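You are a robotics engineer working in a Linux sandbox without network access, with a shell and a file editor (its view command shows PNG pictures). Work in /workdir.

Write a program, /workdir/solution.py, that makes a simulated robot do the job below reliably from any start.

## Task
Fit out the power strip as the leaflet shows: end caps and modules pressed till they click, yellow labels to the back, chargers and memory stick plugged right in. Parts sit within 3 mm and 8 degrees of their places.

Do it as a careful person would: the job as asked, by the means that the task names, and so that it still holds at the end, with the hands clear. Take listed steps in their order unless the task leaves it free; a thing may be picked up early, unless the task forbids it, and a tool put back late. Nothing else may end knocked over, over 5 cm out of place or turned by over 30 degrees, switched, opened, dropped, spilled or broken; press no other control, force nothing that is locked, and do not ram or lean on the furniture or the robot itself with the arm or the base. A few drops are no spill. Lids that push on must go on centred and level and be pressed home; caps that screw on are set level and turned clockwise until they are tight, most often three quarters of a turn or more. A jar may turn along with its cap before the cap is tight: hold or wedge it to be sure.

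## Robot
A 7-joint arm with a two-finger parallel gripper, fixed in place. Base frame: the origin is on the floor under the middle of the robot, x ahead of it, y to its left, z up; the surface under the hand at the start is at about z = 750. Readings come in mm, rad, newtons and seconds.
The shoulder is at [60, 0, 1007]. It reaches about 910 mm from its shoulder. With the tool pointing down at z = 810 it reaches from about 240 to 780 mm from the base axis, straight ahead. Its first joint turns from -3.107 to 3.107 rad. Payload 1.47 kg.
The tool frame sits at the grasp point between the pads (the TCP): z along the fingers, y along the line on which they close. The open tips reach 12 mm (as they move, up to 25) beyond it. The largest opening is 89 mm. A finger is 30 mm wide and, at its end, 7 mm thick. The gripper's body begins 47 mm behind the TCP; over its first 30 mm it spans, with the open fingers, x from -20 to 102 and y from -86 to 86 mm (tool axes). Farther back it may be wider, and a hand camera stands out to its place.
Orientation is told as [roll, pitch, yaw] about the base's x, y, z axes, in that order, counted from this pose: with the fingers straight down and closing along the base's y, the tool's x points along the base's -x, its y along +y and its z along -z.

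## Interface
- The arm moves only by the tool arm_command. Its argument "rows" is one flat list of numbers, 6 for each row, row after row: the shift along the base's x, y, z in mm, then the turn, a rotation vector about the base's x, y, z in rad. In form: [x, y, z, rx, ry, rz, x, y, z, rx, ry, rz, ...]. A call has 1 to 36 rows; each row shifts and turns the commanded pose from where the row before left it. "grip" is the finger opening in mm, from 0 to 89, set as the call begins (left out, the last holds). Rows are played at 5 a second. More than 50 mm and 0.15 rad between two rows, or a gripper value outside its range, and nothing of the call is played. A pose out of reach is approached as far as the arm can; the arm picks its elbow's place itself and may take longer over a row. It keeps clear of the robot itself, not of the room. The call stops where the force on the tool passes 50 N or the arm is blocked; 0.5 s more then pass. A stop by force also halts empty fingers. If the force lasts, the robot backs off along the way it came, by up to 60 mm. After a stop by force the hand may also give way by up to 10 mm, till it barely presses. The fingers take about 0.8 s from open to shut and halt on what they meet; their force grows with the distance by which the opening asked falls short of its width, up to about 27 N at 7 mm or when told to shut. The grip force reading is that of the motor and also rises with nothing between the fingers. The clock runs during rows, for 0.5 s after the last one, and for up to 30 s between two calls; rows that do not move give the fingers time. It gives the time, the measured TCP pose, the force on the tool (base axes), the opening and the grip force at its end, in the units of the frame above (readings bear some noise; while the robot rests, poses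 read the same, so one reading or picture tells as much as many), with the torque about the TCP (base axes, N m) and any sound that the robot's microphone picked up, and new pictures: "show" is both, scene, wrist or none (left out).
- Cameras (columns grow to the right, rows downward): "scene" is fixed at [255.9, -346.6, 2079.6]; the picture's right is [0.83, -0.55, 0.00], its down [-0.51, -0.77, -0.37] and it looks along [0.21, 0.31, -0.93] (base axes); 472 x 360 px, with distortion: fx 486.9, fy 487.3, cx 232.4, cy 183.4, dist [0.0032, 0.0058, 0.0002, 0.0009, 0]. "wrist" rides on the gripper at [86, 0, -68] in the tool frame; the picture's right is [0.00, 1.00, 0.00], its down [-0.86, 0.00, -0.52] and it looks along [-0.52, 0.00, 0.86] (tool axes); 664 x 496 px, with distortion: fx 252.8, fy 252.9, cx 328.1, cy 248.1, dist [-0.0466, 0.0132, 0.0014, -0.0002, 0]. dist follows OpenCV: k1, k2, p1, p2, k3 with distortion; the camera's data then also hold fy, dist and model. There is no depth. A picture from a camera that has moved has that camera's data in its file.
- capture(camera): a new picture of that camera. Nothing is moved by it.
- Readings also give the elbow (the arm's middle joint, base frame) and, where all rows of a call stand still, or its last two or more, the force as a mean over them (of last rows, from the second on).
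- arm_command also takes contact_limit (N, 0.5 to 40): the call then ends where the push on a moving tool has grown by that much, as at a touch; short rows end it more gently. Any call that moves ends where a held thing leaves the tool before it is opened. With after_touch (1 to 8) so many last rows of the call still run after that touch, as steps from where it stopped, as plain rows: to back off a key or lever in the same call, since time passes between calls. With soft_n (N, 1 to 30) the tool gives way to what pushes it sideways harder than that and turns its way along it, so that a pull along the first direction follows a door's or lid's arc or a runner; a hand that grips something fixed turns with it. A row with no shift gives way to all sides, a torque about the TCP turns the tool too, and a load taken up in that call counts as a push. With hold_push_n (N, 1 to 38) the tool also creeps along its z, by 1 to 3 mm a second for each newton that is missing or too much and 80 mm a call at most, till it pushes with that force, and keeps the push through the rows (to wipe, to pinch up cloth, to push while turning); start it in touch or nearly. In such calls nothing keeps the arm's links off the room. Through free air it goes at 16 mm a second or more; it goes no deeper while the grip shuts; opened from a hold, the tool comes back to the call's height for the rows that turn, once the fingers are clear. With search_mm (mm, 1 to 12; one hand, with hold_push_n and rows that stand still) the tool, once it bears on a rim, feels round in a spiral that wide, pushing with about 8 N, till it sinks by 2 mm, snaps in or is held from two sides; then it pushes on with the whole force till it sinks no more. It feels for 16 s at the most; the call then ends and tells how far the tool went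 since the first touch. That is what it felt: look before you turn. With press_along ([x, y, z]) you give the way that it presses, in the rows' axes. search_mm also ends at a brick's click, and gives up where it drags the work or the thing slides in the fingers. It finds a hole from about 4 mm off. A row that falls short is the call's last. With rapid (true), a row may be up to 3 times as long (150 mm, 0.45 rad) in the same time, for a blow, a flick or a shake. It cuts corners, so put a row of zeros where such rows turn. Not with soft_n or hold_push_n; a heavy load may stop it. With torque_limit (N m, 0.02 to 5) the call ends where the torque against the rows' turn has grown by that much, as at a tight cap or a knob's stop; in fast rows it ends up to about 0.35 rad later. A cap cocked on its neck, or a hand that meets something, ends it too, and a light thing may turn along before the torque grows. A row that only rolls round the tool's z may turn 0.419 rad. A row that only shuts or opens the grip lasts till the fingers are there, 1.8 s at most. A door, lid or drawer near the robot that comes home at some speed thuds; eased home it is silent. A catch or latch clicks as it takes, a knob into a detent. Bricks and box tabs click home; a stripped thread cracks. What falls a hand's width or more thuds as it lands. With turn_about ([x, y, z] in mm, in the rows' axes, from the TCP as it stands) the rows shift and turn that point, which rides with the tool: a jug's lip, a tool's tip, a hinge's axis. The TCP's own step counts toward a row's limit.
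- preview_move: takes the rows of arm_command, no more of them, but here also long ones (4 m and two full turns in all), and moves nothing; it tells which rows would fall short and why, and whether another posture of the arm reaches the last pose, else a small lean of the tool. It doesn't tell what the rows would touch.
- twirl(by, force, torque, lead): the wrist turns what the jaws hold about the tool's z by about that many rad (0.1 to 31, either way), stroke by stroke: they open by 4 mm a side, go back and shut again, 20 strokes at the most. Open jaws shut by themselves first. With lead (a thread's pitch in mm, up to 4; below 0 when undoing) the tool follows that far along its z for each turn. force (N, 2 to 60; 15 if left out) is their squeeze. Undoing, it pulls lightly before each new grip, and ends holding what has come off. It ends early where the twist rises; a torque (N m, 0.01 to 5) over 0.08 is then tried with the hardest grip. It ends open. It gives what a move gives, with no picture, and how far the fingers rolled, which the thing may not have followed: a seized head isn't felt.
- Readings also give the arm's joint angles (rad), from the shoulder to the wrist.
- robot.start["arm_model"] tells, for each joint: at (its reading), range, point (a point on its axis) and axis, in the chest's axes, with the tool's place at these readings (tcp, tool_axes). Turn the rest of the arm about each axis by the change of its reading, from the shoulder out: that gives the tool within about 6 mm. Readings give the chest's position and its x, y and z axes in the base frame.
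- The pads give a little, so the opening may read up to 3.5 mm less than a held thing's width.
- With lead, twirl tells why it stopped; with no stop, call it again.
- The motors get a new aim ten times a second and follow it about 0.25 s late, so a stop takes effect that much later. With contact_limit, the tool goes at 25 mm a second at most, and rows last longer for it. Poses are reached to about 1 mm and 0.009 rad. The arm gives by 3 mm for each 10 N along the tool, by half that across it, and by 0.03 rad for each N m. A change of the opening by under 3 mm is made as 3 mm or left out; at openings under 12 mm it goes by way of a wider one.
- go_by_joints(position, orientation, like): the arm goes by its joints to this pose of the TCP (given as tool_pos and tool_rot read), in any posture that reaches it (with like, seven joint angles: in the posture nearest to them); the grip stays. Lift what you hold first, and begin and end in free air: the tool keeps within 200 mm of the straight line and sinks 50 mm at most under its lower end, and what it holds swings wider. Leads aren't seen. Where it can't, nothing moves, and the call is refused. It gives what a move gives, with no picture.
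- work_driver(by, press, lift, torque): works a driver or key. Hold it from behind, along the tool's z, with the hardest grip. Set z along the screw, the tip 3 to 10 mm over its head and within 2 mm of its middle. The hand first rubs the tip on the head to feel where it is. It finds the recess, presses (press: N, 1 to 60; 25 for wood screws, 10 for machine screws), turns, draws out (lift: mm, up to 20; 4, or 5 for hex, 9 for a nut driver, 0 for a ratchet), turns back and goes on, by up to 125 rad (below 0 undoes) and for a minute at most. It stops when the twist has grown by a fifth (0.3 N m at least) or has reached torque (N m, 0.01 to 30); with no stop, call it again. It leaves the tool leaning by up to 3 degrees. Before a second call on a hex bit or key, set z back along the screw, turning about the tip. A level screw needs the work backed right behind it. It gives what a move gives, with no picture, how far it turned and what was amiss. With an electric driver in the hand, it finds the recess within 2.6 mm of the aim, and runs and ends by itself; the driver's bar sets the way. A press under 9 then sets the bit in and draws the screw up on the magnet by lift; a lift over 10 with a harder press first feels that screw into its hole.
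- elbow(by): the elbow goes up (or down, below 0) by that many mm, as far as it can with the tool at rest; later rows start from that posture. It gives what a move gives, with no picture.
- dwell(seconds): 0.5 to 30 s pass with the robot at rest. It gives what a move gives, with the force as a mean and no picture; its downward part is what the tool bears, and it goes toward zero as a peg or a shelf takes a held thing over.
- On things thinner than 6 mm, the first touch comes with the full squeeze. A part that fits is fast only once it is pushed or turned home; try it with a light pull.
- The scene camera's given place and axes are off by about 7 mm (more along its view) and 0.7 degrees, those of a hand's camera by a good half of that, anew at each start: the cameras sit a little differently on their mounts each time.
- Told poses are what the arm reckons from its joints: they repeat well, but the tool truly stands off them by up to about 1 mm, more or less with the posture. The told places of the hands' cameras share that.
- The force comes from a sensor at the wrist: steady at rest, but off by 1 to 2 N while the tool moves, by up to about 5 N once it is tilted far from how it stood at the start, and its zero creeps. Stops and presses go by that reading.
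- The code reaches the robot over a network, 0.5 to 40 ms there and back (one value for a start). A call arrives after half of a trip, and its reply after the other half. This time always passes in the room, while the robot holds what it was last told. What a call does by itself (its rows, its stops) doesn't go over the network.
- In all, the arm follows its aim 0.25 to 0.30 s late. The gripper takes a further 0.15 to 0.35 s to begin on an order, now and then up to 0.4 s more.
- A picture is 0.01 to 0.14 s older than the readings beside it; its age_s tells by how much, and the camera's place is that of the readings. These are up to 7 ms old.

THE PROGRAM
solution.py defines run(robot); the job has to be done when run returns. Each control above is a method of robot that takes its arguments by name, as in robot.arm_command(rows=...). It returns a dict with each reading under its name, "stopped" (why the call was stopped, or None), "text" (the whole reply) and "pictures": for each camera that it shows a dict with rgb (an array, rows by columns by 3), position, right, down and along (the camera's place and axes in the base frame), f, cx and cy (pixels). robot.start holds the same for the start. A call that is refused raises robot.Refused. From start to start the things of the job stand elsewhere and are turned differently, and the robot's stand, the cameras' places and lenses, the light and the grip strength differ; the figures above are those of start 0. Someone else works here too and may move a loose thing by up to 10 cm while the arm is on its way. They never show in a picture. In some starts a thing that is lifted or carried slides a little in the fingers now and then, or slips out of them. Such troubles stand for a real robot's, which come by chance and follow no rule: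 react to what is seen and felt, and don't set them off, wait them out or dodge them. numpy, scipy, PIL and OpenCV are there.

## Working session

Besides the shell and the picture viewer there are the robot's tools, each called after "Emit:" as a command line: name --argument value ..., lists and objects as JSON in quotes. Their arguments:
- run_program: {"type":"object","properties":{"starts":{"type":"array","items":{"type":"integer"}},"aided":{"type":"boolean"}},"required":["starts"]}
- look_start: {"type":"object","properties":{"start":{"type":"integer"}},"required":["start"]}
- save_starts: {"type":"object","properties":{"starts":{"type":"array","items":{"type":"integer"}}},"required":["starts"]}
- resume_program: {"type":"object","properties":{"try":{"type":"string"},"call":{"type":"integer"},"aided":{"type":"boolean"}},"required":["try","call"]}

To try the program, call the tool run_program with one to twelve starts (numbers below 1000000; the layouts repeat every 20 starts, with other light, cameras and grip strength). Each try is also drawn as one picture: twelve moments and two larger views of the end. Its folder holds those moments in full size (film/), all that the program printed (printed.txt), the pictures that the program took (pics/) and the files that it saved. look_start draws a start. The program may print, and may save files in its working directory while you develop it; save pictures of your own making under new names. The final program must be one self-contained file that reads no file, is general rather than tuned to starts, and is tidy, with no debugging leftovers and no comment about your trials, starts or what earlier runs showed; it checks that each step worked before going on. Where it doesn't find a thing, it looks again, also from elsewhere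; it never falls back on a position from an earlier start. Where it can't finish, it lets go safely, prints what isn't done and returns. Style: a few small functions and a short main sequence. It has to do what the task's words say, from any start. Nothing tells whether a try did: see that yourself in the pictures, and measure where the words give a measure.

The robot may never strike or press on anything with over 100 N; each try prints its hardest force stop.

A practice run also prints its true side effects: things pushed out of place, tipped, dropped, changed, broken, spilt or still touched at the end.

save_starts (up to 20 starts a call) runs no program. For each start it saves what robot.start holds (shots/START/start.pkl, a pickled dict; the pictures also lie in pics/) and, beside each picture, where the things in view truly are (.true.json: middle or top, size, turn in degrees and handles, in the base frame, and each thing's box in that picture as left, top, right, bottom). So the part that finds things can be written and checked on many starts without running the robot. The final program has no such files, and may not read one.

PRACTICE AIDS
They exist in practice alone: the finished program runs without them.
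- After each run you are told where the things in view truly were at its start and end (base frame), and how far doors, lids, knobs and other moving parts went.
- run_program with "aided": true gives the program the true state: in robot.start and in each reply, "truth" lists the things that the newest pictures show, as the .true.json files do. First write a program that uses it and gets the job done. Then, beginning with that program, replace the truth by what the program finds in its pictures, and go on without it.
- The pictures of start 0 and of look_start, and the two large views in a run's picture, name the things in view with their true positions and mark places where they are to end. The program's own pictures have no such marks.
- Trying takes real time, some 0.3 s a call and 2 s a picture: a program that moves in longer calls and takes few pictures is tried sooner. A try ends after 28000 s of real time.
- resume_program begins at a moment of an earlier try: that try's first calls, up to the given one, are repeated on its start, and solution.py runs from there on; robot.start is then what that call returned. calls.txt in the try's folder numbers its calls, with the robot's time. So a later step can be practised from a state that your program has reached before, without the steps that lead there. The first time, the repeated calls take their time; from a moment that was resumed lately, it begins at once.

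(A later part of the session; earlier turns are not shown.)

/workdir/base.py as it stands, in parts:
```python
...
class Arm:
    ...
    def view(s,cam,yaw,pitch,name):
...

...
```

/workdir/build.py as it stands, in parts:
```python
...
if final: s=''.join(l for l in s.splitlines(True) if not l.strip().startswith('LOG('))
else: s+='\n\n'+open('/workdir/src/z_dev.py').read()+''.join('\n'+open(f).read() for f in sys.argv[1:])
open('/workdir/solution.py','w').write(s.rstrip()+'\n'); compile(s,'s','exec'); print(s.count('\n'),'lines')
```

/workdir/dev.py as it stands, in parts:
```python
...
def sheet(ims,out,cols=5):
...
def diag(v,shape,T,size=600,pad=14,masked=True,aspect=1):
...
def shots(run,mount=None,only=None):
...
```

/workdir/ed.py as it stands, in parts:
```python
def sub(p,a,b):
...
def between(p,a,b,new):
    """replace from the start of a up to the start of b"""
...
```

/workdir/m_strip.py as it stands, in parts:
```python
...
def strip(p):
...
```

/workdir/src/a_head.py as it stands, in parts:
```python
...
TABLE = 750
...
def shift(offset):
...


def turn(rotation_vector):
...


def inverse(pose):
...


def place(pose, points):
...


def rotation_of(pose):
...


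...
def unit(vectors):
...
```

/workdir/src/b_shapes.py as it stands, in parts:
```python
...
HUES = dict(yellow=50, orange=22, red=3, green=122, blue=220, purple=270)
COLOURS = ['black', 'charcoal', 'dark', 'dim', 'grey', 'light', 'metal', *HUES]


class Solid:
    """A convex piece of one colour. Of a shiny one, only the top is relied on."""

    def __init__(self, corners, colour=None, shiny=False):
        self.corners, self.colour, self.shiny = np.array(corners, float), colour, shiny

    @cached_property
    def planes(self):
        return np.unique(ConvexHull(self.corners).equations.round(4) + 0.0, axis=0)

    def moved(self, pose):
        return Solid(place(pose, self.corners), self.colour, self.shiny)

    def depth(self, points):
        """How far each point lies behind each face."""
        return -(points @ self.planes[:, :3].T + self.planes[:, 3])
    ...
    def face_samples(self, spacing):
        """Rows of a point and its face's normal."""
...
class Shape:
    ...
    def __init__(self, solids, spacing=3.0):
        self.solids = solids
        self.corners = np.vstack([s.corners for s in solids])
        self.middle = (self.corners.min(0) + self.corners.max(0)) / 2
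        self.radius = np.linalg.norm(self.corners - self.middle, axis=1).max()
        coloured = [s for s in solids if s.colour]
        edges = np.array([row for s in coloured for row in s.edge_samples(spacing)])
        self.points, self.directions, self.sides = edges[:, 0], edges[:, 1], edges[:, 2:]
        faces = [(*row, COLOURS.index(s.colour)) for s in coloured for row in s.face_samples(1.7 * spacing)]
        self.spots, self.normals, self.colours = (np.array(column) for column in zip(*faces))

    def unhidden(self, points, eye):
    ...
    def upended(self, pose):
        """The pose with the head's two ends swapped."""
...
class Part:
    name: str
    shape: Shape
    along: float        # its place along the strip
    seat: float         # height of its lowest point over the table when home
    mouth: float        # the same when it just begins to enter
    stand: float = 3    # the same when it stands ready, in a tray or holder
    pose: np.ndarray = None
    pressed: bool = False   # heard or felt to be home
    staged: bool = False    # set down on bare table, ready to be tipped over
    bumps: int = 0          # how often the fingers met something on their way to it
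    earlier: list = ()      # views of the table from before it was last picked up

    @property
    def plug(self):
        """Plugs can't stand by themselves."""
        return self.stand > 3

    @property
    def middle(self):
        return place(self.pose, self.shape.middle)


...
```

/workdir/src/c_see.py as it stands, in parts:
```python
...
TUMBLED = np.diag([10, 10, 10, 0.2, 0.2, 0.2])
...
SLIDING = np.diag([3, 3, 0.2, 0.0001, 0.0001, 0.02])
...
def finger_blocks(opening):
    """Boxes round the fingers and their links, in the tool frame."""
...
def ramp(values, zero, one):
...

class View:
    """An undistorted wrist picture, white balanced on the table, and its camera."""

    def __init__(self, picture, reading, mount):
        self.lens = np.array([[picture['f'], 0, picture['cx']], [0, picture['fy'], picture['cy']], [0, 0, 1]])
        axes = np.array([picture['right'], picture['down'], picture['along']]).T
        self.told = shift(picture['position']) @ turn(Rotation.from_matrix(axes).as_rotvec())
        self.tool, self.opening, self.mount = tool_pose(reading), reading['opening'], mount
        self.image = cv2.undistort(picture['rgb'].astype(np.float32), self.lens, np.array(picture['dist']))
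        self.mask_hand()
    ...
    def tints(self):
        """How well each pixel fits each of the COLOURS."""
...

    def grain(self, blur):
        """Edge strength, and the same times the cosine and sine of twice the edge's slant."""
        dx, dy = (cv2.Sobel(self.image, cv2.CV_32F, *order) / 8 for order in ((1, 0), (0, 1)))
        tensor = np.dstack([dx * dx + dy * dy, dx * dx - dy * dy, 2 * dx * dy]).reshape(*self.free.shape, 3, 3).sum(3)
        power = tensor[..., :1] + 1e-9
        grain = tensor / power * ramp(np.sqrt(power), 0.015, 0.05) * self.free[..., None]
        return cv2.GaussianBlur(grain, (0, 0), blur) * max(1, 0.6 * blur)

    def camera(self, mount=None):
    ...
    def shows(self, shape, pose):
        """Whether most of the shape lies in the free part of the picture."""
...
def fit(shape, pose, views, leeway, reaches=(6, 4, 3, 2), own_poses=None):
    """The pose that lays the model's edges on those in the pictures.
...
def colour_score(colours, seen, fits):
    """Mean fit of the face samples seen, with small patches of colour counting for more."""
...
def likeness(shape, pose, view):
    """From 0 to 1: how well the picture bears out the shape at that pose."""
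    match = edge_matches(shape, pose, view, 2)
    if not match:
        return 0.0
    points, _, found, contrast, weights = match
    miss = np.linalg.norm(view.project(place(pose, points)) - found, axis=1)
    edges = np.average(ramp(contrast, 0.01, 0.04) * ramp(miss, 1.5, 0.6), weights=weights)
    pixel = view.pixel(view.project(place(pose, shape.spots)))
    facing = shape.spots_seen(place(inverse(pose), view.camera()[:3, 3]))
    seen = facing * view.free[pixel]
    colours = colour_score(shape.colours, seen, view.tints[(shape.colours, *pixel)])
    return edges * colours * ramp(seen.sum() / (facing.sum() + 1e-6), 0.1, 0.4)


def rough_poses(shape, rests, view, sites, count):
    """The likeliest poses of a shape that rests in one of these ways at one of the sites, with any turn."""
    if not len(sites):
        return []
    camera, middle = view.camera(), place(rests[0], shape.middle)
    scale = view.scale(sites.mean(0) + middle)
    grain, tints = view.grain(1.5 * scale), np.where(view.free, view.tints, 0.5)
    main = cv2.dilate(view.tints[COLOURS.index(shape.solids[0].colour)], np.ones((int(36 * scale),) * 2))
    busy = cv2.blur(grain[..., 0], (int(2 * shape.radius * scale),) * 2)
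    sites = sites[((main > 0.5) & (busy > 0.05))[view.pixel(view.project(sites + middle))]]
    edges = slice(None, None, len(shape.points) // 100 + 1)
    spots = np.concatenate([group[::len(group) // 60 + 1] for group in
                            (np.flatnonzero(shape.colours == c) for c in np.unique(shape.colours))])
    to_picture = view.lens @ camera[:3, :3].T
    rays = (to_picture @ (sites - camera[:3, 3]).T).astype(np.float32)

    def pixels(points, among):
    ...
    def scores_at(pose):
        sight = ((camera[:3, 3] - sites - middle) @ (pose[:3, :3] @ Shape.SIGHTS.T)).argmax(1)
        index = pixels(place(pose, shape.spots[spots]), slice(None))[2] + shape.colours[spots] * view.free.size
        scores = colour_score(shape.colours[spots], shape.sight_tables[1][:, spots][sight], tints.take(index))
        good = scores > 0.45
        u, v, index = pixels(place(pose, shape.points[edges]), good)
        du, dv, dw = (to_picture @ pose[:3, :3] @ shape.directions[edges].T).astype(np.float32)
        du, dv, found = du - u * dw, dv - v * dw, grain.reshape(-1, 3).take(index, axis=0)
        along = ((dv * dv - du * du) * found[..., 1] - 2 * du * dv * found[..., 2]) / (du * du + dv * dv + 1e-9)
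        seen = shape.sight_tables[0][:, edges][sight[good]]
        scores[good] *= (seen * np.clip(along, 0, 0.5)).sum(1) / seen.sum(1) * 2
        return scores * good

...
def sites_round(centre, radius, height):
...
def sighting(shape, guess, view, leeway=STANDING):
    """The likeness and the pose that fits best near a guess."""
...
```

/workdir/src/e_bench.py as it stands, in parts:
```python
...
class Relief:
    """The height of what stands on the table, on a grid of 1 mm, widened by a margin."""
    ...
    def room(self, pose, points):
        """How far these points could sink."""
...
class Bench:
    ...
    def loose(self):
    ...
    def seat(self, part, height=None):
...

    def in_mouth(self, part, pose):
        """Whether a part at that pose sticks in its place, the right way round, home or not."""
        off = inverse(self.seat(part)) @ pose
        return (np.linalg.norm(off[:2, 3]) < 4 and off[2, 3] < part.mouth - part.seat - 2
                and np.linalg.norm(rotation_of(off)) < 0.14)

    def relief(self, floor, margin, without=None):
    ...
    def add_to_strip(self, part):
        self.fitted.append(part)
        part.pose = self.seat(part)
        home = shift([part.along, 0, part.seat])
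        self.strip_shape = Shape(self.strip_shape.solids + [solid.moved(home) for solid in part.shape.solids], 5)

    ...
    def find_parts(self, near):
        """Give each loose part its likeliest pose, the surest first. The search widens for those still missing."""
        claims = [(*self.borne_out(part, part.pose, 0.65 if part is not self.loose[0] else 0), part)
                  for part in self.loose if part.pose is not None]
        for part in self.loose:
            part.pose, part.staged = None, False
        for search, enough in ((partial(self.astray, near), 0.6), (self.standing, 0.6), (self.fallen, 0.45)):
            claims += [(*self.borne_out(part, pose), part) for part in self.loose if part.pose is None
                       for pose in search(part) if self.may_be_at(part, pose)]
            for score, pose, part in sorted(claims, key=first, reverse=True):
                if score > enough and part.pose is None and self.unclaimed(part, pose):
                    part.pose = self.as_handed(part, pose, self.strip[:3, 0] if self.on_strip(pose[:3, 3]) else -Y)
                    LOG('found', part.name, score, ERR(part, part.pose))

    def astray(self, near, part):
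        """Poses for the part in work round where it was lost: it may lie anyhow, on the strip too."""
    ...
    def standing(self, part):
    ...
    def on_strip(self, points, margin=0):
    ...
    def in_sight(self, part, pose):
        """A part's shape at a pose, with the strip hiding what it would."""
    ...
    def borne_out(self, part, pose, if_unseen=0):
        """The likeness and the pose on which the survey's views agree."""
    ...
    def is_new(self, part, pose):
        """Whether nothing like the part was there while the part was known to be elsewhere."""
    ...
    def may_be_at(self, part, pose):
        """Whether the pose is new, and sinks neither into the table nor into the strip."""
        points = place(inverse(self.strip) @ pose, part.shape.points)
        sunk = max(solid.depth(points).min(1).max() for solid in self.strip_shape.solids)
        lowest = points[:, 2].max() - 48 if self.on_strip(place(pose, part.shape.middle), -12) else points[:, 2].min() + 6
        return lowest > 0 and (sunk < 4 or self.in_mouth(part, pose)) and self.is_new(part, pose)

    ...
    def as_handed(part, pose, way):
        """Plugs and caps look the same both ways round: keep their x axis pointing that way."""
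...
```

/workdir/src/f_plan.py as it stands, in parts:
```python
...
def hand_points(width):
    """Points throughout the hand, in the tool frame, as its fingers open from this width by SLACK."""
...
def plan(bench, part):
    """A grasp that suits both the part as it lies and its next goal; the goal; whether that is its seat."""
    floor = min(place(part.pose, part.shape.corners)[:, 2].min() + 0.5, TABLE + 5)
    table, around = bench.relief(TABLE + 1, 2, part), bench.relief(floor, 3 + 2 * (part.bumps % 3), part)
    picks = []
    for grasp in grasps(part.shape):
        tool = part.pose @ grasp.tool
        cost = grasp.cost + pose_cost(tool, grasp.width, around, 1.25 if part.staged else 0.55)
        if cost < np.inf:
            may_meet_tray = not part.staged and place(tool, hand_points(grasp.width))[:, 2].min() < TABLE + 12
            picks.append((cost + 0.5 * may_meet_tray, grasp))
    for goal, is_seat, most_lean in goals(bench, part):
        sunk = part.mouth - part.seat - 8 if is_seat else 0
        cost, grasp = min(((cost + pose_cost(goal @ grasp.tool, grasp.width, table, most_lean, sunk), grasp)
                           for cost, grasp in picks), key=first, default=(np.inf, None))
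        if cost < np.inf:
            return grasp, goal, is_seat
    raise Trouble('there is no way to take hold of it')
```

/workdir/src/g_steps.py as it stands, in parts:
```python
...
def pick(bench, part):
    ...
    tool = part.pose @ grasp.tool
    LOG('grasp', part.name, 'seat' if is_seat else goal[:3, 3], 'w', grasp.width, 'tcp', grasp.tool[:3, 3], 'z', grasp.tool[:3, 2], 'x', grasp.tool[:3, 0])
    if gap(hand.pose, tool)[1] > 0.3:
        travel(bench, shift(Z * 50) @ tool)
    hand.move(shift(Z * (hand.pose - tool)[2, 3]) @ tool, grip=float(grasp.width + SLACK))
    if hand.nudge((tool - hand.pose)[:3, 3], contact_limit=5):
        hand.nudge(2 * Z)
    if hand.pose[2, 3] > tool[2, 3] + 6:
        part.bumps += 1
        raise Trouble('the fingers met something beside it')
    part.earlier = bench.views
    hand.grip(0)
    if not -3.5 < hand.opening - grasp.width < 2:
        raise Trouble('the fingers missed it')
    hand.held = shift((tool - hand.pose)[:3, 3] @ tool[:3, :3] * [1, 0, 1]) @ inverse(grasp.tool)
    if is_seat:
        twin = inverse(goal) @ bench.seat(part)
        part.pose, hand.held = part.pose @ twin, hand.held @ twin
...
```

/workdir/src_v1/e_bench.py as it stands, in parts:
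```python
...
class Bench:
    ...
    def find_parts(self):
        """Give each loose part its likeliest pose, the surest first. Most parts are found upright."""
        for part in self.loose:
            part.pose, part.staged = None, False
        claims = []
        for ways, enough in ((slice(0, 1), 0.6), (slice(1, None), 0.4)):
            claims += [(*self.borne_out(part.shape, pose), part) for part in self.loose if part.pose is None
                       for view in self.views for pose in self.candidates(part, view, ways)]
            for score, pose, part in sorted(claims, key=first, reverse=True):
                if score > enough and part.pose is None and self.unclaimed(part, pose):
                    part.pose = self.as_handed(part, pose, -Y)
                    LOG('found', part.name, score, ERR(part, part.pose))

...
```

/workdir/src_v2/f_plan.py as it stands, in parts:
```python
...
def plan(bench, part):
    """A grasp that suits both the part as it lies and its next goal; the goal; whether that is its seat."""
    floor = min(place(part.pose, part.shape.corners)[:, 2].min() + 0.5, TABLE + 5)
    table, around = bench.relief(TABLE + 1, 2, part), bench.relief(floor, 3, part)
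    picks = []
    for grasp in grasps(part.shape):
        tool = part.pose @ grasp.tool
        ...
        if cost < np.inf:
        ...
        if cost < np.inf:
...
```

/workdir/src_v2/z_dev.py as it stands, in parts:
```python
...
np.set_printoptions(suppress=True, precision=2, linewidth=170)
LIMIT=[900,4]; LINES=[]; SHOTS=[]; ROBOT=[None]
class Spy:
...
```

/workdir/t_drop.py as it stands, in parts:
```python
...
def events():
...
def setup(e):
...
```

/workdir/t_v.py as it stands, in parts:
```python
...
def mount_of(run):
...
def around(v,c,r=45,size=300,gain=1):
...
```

View /workdir/v/a.png

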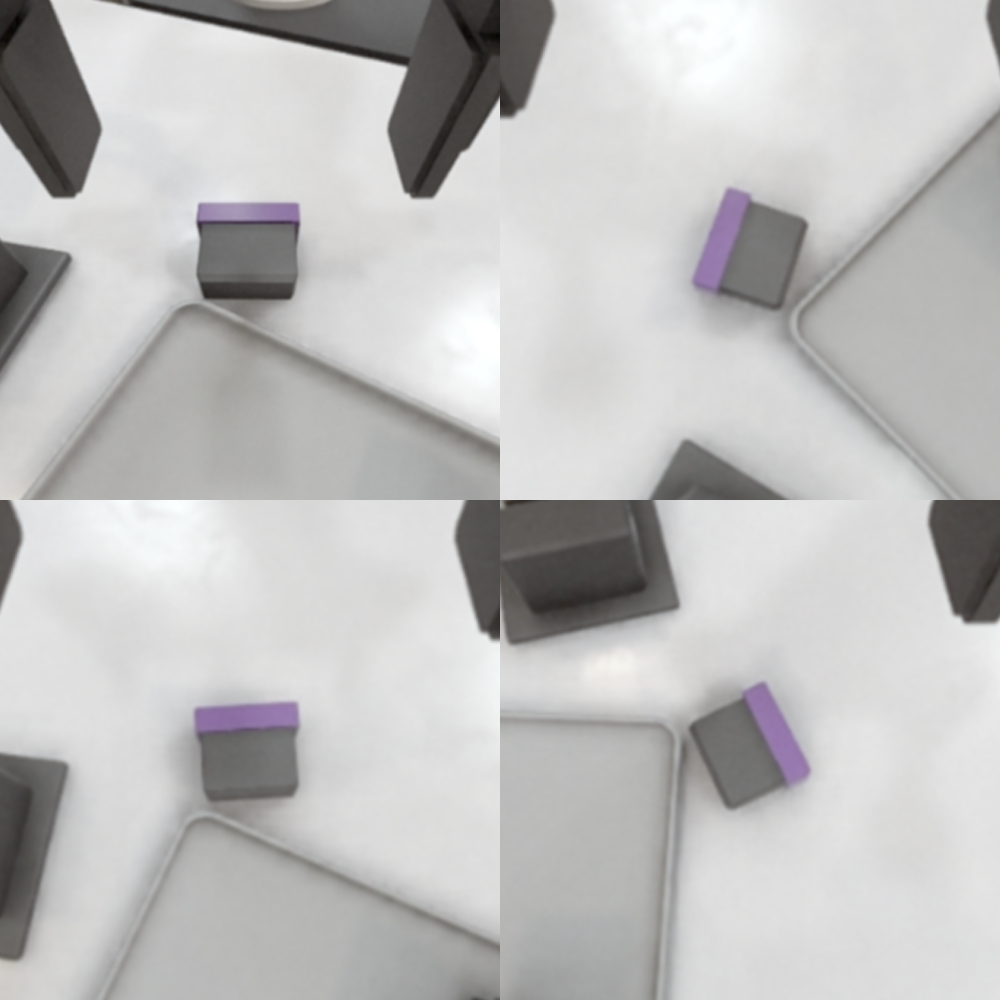

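```bash
cd /workdir; export OMP_NUM_THREADS=1 OPENBLAS_NUM_THREADS=1; cp -r src src_v3; cat ed.py; python - <<'E'
from ed import *
b='src/b_shapes.py'; c='src/c_see.py'
sub(b,"""COLOURS = ['black', 'charcoal', 'dark', 'dim', 'grey', 'light', 'metal', *HUES]
""","""# For greys: the brightness, relative to the table, where they begin to fit, fit fully, still do so, and no longer.
SHADES = dict(black=(-1, 0, 0.05, 0.1), charcoal=(0.025, 0.045, 0.33, 0.55), dark=(-1, 0, 0.33, 0.55),
              dim=(-1, 0, 0.4, 0.8), grey=(0.1, 0.2, 0.55, 0.7), light=(0.4, 0.65, 9, 10), metal=(-1, 0, 9, 10))
""")
sub(b,"""        faces = [(*row, COLOURS.index(s.colour)) for s in coloured for row in s.face_samples(1.7 * spacing)]
        self.spots, self.normals, self.colours = (np.array(column) for column in zip(*faces))
""","""        faces = [(*row, s.colour) for s in coloured for row in s.face_samples(1.7 * spacing)]
        self.spots, self.normals, colours = (np.array(column) for column in zip(*faces))
        self.palette, self.colours = np.unique(colours, return_inverse=True)
""")
between(c,"    @cached_property\n    def tints(self):","    def grain(self, blur):","")
sub(c,"""class View:
""","""def tints(image, colours):
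    \"\"\"From 0 to 1: how well each pixel fits each of the colours.\"\"\"
    hue, saturation, value = cv2.split(cv2.cvtColor(image, cv2.COLOR_RGB2HSV))
    plain = ramp(saturation * value, 0.17, 0.09)
    vivid = ramp(saturation, 0.15, 0.3) * ramp(saturation * value, 0.04, 0.1)
    return np.array([vivid * ramp(abs((hue - HUES[colour] + 180) % 360 - 180), 22, 10) if colour in HUES else
                     plain * ramp(value, *SHADES[colour][:2]) * ramp(value, *SHADES[colour][:1:-1])
                     for colour in colours])


class View:
""")
sub(c,"""    colours = colour_score(shape.colours, seen, view.tints[(shape.colours, *pixel)])
""","""    colours = colour_score(shape.colours, seen, shape.colours.choose(tints(view.image[pixel][None], shape.palette))[0])
""")
sub(c,"""    grain, tints = view.grain(1.5 * scale), np.where(view.free, view.tints, 0.5)
    main = cv2.dilate(view.tints[COLOURS.index(shape.solids[0].colour)], np.ones((int(36 * scale),) * 2))
""","""    grain, fits = view.grain(1.5 * scale), tints(view.image, shape.palette)
    main = cv2.dilate(fits[shape.palette == shape.solids[0].colour][0], np.ones((int(36 * scale),) * 2))
    fits[:, ~view.free] = 0.5
""")
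sub(c,"tints.take(index)","fits.take(index)")
sub('src/e_bench.py',"""        part.pose = self.seat(part)
        home""","""        part.pose, part.earlier = self.seat(part), ()
        home""")
E
grep -n "between" -A6 ed.py | head; sed -i 's/,b.views\[0\].tints.dtype//' t_mem.py; python t_mem.py
```

```text
def sub(p,a,b):
    p='/workdir/src/'+p; s=open(p).read(); assert s.count(a)==1,(p,a,s.count(a)); open(p,'w').write(s.replace(a,b))
def between(p,a,b,new):
    """replace from the start of a up to the start of b"""
    p='/workdir/src/'+p; s=open(p).read(); assert s.count(a)==1,(p,a,s.count(a)); i=s.index(a); j=s.index(b,i+1) if b else len(s); open(p,'w').write(s[:i]+new+s[j:])
3:def between(p,a,b,new):
4-    """replace from the start of a up to the start of b"""
5-    p='/workdir/src/'+p; s=open(p).read(); assert s.count(a)==1,(p,a,s.count(a)); i=s.index(a); j=s.index(b,i+1) if b else len(s); open(p,'w').write(s[:i]+new+s[j:])
start now 10 peak 11 cpu 0.0
imported now 81 peak 81 cpu 0.3
[13, 108, 219, 342, 435]
bench now 82 peak 81 cpu 0.3
5 float32
views now 124 peak 124 cpu 0.5
strip search now 245 peak 245 cpu 6.9
parts now 258 peak 283 cpu 44.6
plan left end cap now 259 peak 283 cpu 45.7
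plan right end cap now 259 peak 283 cpu 46.4
plan switch module now 262 peak 283 cpu 47.6
plan white socket module now 265 peak 283 cpu 48.9
plan orange socket module now 268 peak 283 cpu 50.0
plan usb module now 272 peak 283 cpu 51.3
8
after drop now 436 peak 446 cpu 60.1
plan network module now 438 peak 446 cpu 61.1
plan video module now 441 peak 446 cpu 62.2
plan blank module now 444 peak 446 cpu 63.4
plan white charger now 447 peak 447 cpu 64.7
plan black charger now 449 peak 449 cpu 65.9
plan memory stick now 452 peak 452 cpu 66.9Traceback (most recent call last):
  File "<stdin>", line 3, in <module>
  File "/workdir/ed.py", line 2, in sub
    p='/workdir/src/'+p; s=open(p).read(); assert s.count(a)==1,(p,a,s.count(a)); open(p,'w').write(s.replace(a,b))
                           ~~~~^^^
FileNotFoundError: [Errno 2] No such file or directory: '/workdir/src/src/b_shapes.py'
```

```bash
cd /workdir; export OMP_NUM_THREADS=1 OPENBLAS_NUM_THREADS=1; python - <<'E'
from ed import *
b='b_shapes.py'; c='c_see.py'
sub(b,"""COLOURS = ['black', 'charcoal', 'dark', 'dim', 'grey', 'light', 'metal', *HUES]
""","""# For greys: the brightness, relative to the table, where they begin to fit, fit fully, still do so, and no longer.
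SHADES = dict(black=(-1, 0, 0.05, 0.1), charcoal=(0.025, 0.045, 0.33, 0.55), dark=(-1, 0, 0.33, 0.55),
              dim=(-1, 0, 0.4, 0.8), grey=(0.1, 0.2, 0.55, 0.7), light=(0.4, 0.65, 9, 10), metal=(-1, 0, 9, 10))
""")
sub(b,"""        faces = [(*row, COLOURS.index(s.colour)) for s in coloured for row in s.face_samples(1.7 * spacing)]
        self.spots, self.normals, self.colours = (np.array(column) for column in zip(*faces))
""","""        faces = [(*row, s.colour) for s in coloured for row in s.face_samples(1.7 * spacing)]
        self.spots, self.normals, colours = (np.array(column) for column in zip(*faces))
        self.palette, self.colours = np.unique(colours, return_inverse=True)
""")
between(c,"    @cached_property\n    def tints(self):","    def grain(self, blur):","")
sub(c,"""class View:
""","""def tints(image, colours):
    \"\"\"From 0 to 1: how well each pixel fits each of the colours.\"\"\"
    hue, saturation, value = cv2.split(cv2.cvtColor(image, cv2.COLOR_RGB2HSV))
    plain = ramp(saturation * value, 0.17, 0.09)
    vivid = ramp(saturation, 0.15, 0.3) * ramp(saturation * value, 0.04, 0.1)
    return np.array([vivid * ramp(abs((hue - HUES[colour] + 180) % 360 - 180), 22, 10) if colour in HUES else
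                     plain * ramp(value, *SHADES[colour][:2]) * ramp(value, *SHADES[colour][:1:-1])
                     for colour in colours])


class View:
""")
sub(c,"""    colours = colour_score(shape.colours, seen, view.tints[(shape.colours, *pixel)])
""","""    colours = colour_score(shape.colours, seen, shape.colours.choose(tints(view.image[pixel][None], shape.palette))[0])
""")
sub(c,"""    grain, tints = view.grain(1.5 * scale), np.where(view.free, view.tints, 0.5)
    main = cv2.dilate(view.tints[COLOURS.index(shape.solids[0].colour)], np.ones((int(36 * scale),) * 2))
""","""    grain, fits = view.grain(1.5 * scale), tints(view.image, shape.palette)
    main = cv2.dilate(fits[shape.palette == shape.solids[0].colour][0], np.ones((int(36 * scale),) * 2))
    fits[:, ~view.free] = 0.5
""")
sub(c,"tints.take(index)","fits.take(index)")
sub('e_bench.py',"""        part.pose = self.seat(part)
        home""","""        part.pose, part.earlier = self.seat(part), ()
        home""")
E
python t_mem.py
```

```text
start now 10 peak 11 cpu 0.0
imported now 81 peak 81 cpu 0.3
[13, 108, 219, 342, 435]
bench now 81 peak 81 cpu 0.3
5 float32
views now 124 peak 124 cpu 0.5
strip search now 125 peak 165 cpu 6.8
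parts now 163 peak 188 cpu 44.6
plan left end cap now 127 peak 188 cpu 45.7
plan right end cap now 145 peak 188 cpu 46.4
plan switch module now 148 peak 188 cpu 47.7
plan white socket module now 151 peak 188 cpu 49.0
plan orange socket module now 154 peak 188 cpu 50.1
plan usb module now 157 peak 188 cpu 51.4
8
after drop now 220 peak 220 cpu 60.6
plan network module now 222 peak 221 cpu 61.5
plan video module now 225 peak 225 cpu 62.5
plan blank module now 228 peak 228 cpu 63.7
plan white charger now 230 peak 230 cpu 64.9
plan black charger now 233 peak 232 cpu 66.0
plan memory stick now 235 peak 235 cpu 66.9
```

```bash
cd /workdir; export OMP_NUM_THREADS=1 OPENBLAS_NUM_THREADS=1; python - <<'E'
from ed import *
sub('b_shapes.py',"""    bumps: int = 0          # how often the fingers met something on their way to it
    earlier: list = ()      # views of the table from before it was last picked up
""","""    snags: tuple = ()       # where the fingertips met something on their way to it
    earlier: tuple = ()     # views of the table from before it was last picked up
""")
sub('f_plan.py',"""bench.relief(floor, 3 + 2 * (part.bumps % 3), part)
    picks = []
""","""bench.relief(floor, 3, part)
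    snags, picks = [Relief(tips, 0, 3) for tips in part.snags], []
""")
sub('f_plan.py',"""            may_meet_tray = not part.staged and place(tool, hand_points(grasp.width))[:, 2].min() < TABLE + 12
            picks.append((cost + 0.5 * may_meet_tray, grasp))
""","""            points = hand_points(grasp.width)
            may_meet_tray = not part.staged and place(tool, points)[:, 2].min() < TABLE + 12
            picks.append((cost + 0.5 * may_meet_tray + 4 * sum(snag.room(tool, points) < 0 for snag in snags), grasp))
""")
sub('g_steps.py',"""        part.bumps += 1
""","""        tips = [finger.corners[1::2] for finger in finger_blocks(hand.opening)[::3]]
        part.snags += ([Solid(place(hand.pose, tip)) for tip in tips],)
""")
E
./lg.sh 015_start69 392 470; python - <<'E'
from t_v import *
run='runs/015_start69'; m=mount_of(run)
V=shots(run,m,range(392,440))
print([v.n for v in V]); 
for v in V[:1]+V[-1:]: print([ (t['name'],t['centre'],t['tilt'],t['yaw']) for t in v.truth if 'black' in t['name'] or 'orange' in t['name']])
c=[t for t in V[0].truth if 'black' in t['name']][0]['centre']
sheet([around(v,c,70,330) for v in [V[0],*V[6:10],V[-2]]],'v/a.png',3)
E
```

```text
@394 DROPPED black charger hover | [ 0. 10. 84.] tilt 16 dyaw 0
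@394 TROUBLE black charger it slipped out of the fingers
@413 strip 0.72 [537.9 -26.83 749.28]
@413 found memory stick 0.54 at [500.2 -57. 759.3] yaw 4 tilt 90 ERR [-67.8 385. -31.7] dyaw 106.2 ttilt 0
@413 found black charger 0.47 at [ 529.3 -147.3 819. ] yaw 170 tilt 49 ERR [ -19.7 -117.3 -14. ] dyaw -89.6 ttilt 16
@416 not at its place black charger 0.18 at [ 529.3 -147.3 819. ] yaw 170 tilt 49 ERR [ -19.7 -117.3 -14. ] dyaw -89.6 ttilt 16
@416 close black charger 0.53 at [ 521.8 -186.6 792. ] yaw 169 tilt 0 ERR [ -27.2 -156.6 -41. ] dyaw -90.6 ttilt 16
@418 not at its place black charger 0.08 at [ 521.8 -186.6 792. ] yaw 169 tilt 0 ERR [ -27.2 -156.6 -41. ] dyaw -90.6 ttilt 16
@418 TROUBLE black charger it is not where it was
@437 strip 0.8 [543.06 -29.96 749.07]
@437 found memory stick 0.57 at [ 564.2 -441.4 791.2] yaw -98 tilt 0 ERR [-3.8 0.6 0.2] dyaw 4.3 ttilt 0
@437 found black charger 0.48 at [ 511.6 -179.1 768.8] yaw -3 tilt 90 ERR [ -37.4 -149.1 -64.2] dyaw 96.7 ttilt 16
@437 TROUBLE black charger there is no way to take hold of it
[393, 399, 401, 403, 405, 407, 409, 411, 413, 416, 418, 423, 425, 427, 429, 431, 433, 435, 437]
[('orange socket module', [540.0, -29.0, 784.0], 0, -100.0), ('black charger', [549.0, -30.0, 833.0], 16, -100.0)]
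[('orange socket module', [540.0, -29.0, 784.0], 0, -100.0), ('black charger', [549.0, -30.0, 833.0], 16, -100.0)]
```

View /workdir/v/a.png

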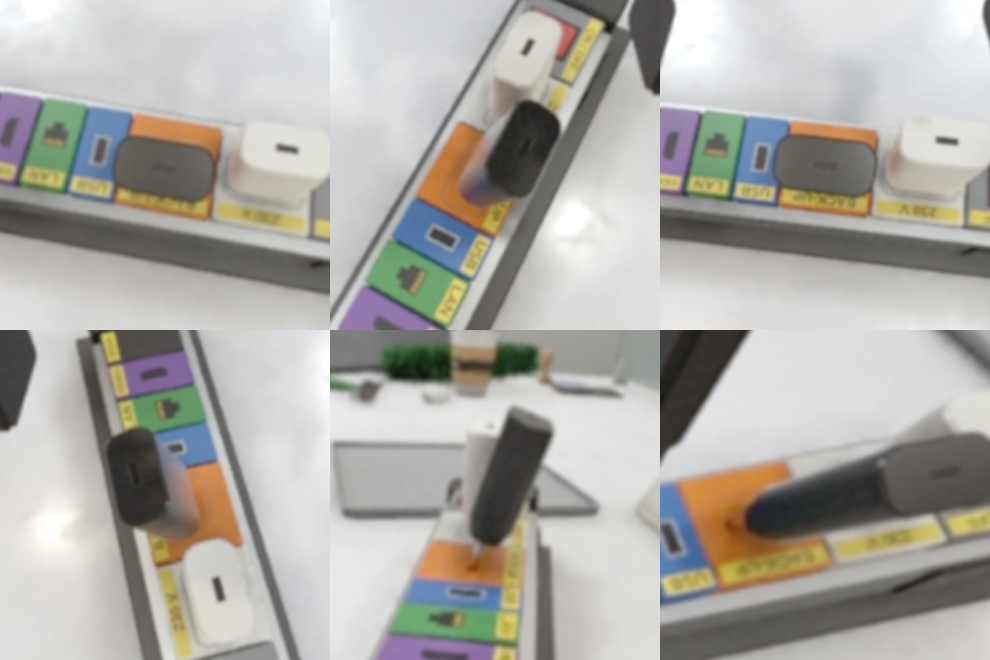

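```bash
cd /workdir; export OMP_NUM_THREADS=1 OPENBLAS_NUM_THREADS=1; python - <<'E'
from ed import *
between('e_bench.py',"        yield from (self.seat(part, height) for height in range(part.seat","    def standing(self, part):",'''        yield from (self.seat(part, height) for height in range(part.seat, part.mouth + 1, 4))
        shape, views, sites = part.shape, self.views[-3:], sites_round(near, 200, TABLE + 2)
        on, beside = self.on_strip(sites), self.on_strip(sites, 40)
        raised = np.vstack([sites[beside & ~on], *(sites[on] + Z * height for height in (10, 30, 50))])
        searches = [([rest], among, 2) for among in (sites[~beside], raised) for rest in shape.rests]
        guesses = [self.seat(part, part.mouth - 3) @ turn(axis * lean)
                   for axis, lean in product((X, Y), (-0.4, -0.25, -0.1, 0.1, 0.25, 0.4))]
        for view in views:
            found = [sighting(shape, pose, view, TUMBLED) for rests, among, count in [*searches, (shape.leans, raised, 6)]
                     for pose in rough_poses(shape, rests, view, among, count)]
            likely = [pose for score, pose in sorted(found, key=first, reverse=True) if score > 0.3 and self.is_new(part, pose)]
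            for pose, depth in product(likely[:4], (-10, 0, 10)):
                pose = shift(unit(place(pose, shape.middle) - view.camera()[:3, 3]) * depth) @ pose
                guesses += [pose, shape.upended(pose)]
        yield from (fit(self.in_sight(part, guess), guess, views, TUMBLED, (5, 4, 3)) for guess in guesses)

''')
E
cat > t_s2.py <<'E'
from t_drop import *
def survey_views(run,n):
    ns=[int(re.match(r'@(\d+)',l)[1]) for l in open(run+'/log.txt') if re.match(r'@\d+ strip ',l)]
    k=min(k for k in ns if k>n); return shots(run,mount_of(run),range(k-15,k+1)),k
def earlier(e):
    ns=[int(re.match(r'@(\d+)',l)[1]) for l in open(e['run']+'/log.txt') if re.match(r'@\d+ strip ',l)]
    n=max(k for k in ns if k<e['n']-6); return shots(e['run'],mount_of(e['run']),range(n-8,n+1))
E=[e for e in events() if '015' in e['run']]
if len(sys.argv)<2:
    for i,e in enumerate(E): print(i,e['run'],e['name'],e['tilt'])
for i in map(int,sys.argv[1:]):
    e=E[i]; b,p,c=setup(e); t0=time.time(); b.views,k=survey_views(e['run'],e['n']); near=b.views[-2].camera()[:3,3]*[1,1,0]+[-60,0,0]
    b.strip=fit(b.strip_shape,b.strip,b.views,SLIDING)
    b.parts=[q for q in b.parts if q in b.fitted or q is p]; p.earlier=earlier(e)
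    R=sorted([(*b.borne_out(p,g),b.may_be_at(p,g)) for g in b.astray(near,p)],key=first,reverse=True)
    print(i,p.name,e['tilt'],round(time.time()-t0))
    for sc,g,ok in R[:6]: print(f"  {sc:.2f} ok {ok} e{np.linalg.norm(place(g,p.shape.middle)-c):.0f} t{np.degrees(np.arccos(np.clip(g[2,2],-1,1))):.0f}",[round(likeness(b.in_sight(p,g),g,v),2) for v in b.views])
    g=min(R,key=lambda r:np.linalg.norm(place(r[1],p.shape.middle)-c))[1]
    print('nearest',np.linalg.norm(place(g,p.shape.middle)-c),[round(likeness(b.in_sight(p,g),g,v),2) for v in b.views])
    sheet([diag(v,b.in_sight(p,g),g,330) for v in b.views if v.shows(p.shape,g)],'v/a.png',3)
E
python t_s2.py | tail -2; python t_s2.py 14
```

```text
13 runs/015_start69 blank module 180
14 runs/015_start69 black charger 16
14 black charger 16 39
  0.83 ok False e4 t17 [0.21, 0.0, 0.42, 0.2, 0.0, 0.85, 0.92, 0.73]
  0.72 ok False e8 t2 [0.13, 0.0, 0.42, 0.35, 0.0, 0.6, 0.89, 0.67]
  0.72 ok False e8 t2 [0.13, 0.0, 0.4, 0.34, 0.0, 0.6, 0.89, 0.67]
  0.72 ok False e8 t2 [0.13, 0.0, 0.41, 0.34, 0.0, 0.6, 0.89, 0.67]
  0.72 ok False e8 t2 [0.13, 0.0, 0.42, 0.35, 0.0, 0.61, 0.88, 0.67]
  0.69 ok False e134 t43 [0.0, 0.01, 0.2, 0.09, 0.0, 0.38, 0.74, 0.84]
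nearest 2.6005729649727836 [0.08, 0.0, 0.12, 0.26, 0.0, 0.44, 0.13, 0.22]Traceback (most recent call last):
  File "/workdir/t_s2.py", line 20, in <module>
    sheet([diag(v,b.in_sight(p,g),g,330) for v in b.views if v.shows(p.shape,g)],'v/a.png',3)
           ~~~~^^^^^^^^^^^^^^^^^^^^^^^^^
  File "/workdir/dev.py", line 36, in diag
    u=v.project(place(T,shape.spots)); seen=shape.unhidden(shape.spots,place(inverse(T),v.camera()[:3,3])); f=v.tints[(shape.colours,*v.pixel(u))]
                                                                                                              ^^^^^^^
AttributeError: 'View' object has no attribute 'tints'
```

```bash
cd /workdir; export OMP_NUM_THREADS=1 OPENBLAS_NUM_THREADS=1; python - <<'E'
from ed import *
sub('e_bench.py',"def in_mouth(self, part, pose):","def in_mouth(self, part, pose, askew=0.14):")
sub('e_bench.py',"and np.linalg.norm(rotation_of(off)) < 0.14)","and np.linalg.norm(rotation_of(off)) < askew)")
sub('e_bench.py',"(sunk < 4 or self.in_mouth(part, pose))","(sunk < 4 or self.in_mouth(part, pose, 0.5))")
E
sed -i 's/f=v.tints\[(shape.colours,\*v.pixel(u))\]/f=shape.colours.choose(tints(v.image[v.pixel(u)][None],shape.palette))[0]/' dev.py
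cat >> t_s2.py <<'E'
    g=[r for r in R if r[2]][0][1]; p.pose=b.as_handed(p,g,b.strip[:3,0]); print((inverse(b.seat(p))@p.pose)[:3,3],b.in_mouth(p,p.pose)); gr,goal,st=plan(b,p); print(gr.width,gr.tool,st)
E
python t_s2.py 14
```

```text
14 black charger 16 36
  0.83 ok True e4 t17 [0.21, 0.0, 0.42, 0.2, 0.0, 0.85, 0.92, 0.73]
  0.72 ok False e8 t2 [0.13, 0.0, 0.42, 0.35, 0.0, 0.6, 0.89, 0.67]
  0.72 ok False e8 t2 [0.13, 0.0, 0.4, 0.34, 0.0, 0.6, 0.89, 0.67]
  0.72 ok False e8 t2 [0.13, 0.0, 0.41, 0.34, 0.0, 0.6, 0.89, 0.67]
  0.72 ok False e8 t2 [0.13, 0.0, 0.42, 0.35, 0.0, 0.61, 0.88, 0.67]
  0.69 ok False e134 t43 [0.0, 0.01, 0.2, 0.09, 0.0, 0.38, 0.74, 0.84]
nearest 2.6005729649727836 [0.08, 0.0, 0.12, 0.26, 0.0, 0.44, 0.13, 0.22]
[-0.39 -2.38 14.53] False
36 [[-0.    1.    0.   -0.  ]
 [ 1.    0.   -0.    0.1 ]
 [-0.    0.   -1.   83.94]
 [ 0.    0.    0.    1.  ]] True
```

```bash
cd /workdir; export OMP_NUM_THREADS=1 OPENBLAS_NUM_THREADS=1; python - <<'E'
from ed import *
between('e_bench.py',"        claims = [(*self.borne_out(part, part.pose, 0.65","        for part in self.loose:\n            part.pose, part.staged",'''        claims = []
        for part in self.loose:
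            if part.pose is not None:
                untouched = part is not self.loose[0]
                score, pose = self.borne_out(part, part.pose, 0.5 * untouched)
                claims.append((score + 0.15 * untouched, pose, part))
''')
sub('e_bench.py',"""        for part in self.loose:
            part.pose, part.staged = None, False
""","""            part.pose, part.staged = None, False
""")
sub('z_dev.py',"LIMIT=[900,4]","LIMIT=[1500,8]")
E
sed -n '/def find_parts/,/def astray/p' src/e_bench.py; python build.py; (nohup sh -c 'for i in $(seq 1 400); do echo $(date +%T) $(free -m | sed -n 2p | awk "{print \$3}") $(ps -eo rss,comm --sort=-rss | sed -n 2,4p | tr "\n" " "); sleep 10; done' > v/mem.txt 2>&1 &)
```

```text
    def find_parts(self, near):
        """Give each loose part its likeliest pose, the surest first. The search widens for those still missing."""
        claims = []
        for part in self.loose:
            if part.pose is not None:
                untouched = part is not self.loose[0]
                score, pose = self.borne_out(part, part.pose, 0.5 * untouched)
                claims.append((score + 0.15 * untouched, pose, part))
            part.pose, part.staged = None, False
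        for search, enough in ((partial(self.astray, near), 0.6), (self.standing, 0.6), (self.fallen, 0.45)):
            claims += [(*self.borne_out(part, pose), part) for part in self.loose if part.pose is None
                       for pose in search(part) if self.may_be_at(part, pose)]
            for score, pose, part in sorted(claims, key=first, reverse=True):
                if score > enough and part.pose is None and self.unclaimed(part, pose):
                    part.pose = self.as_handed(part, pose, self.strip[:3, 0] if self.on_strip(pose[:3, 3]) else -Y)
                    LOG('found', part.name, score, ERR(part, part.pose))

    def astray(self, near, part):
1324 lines
```

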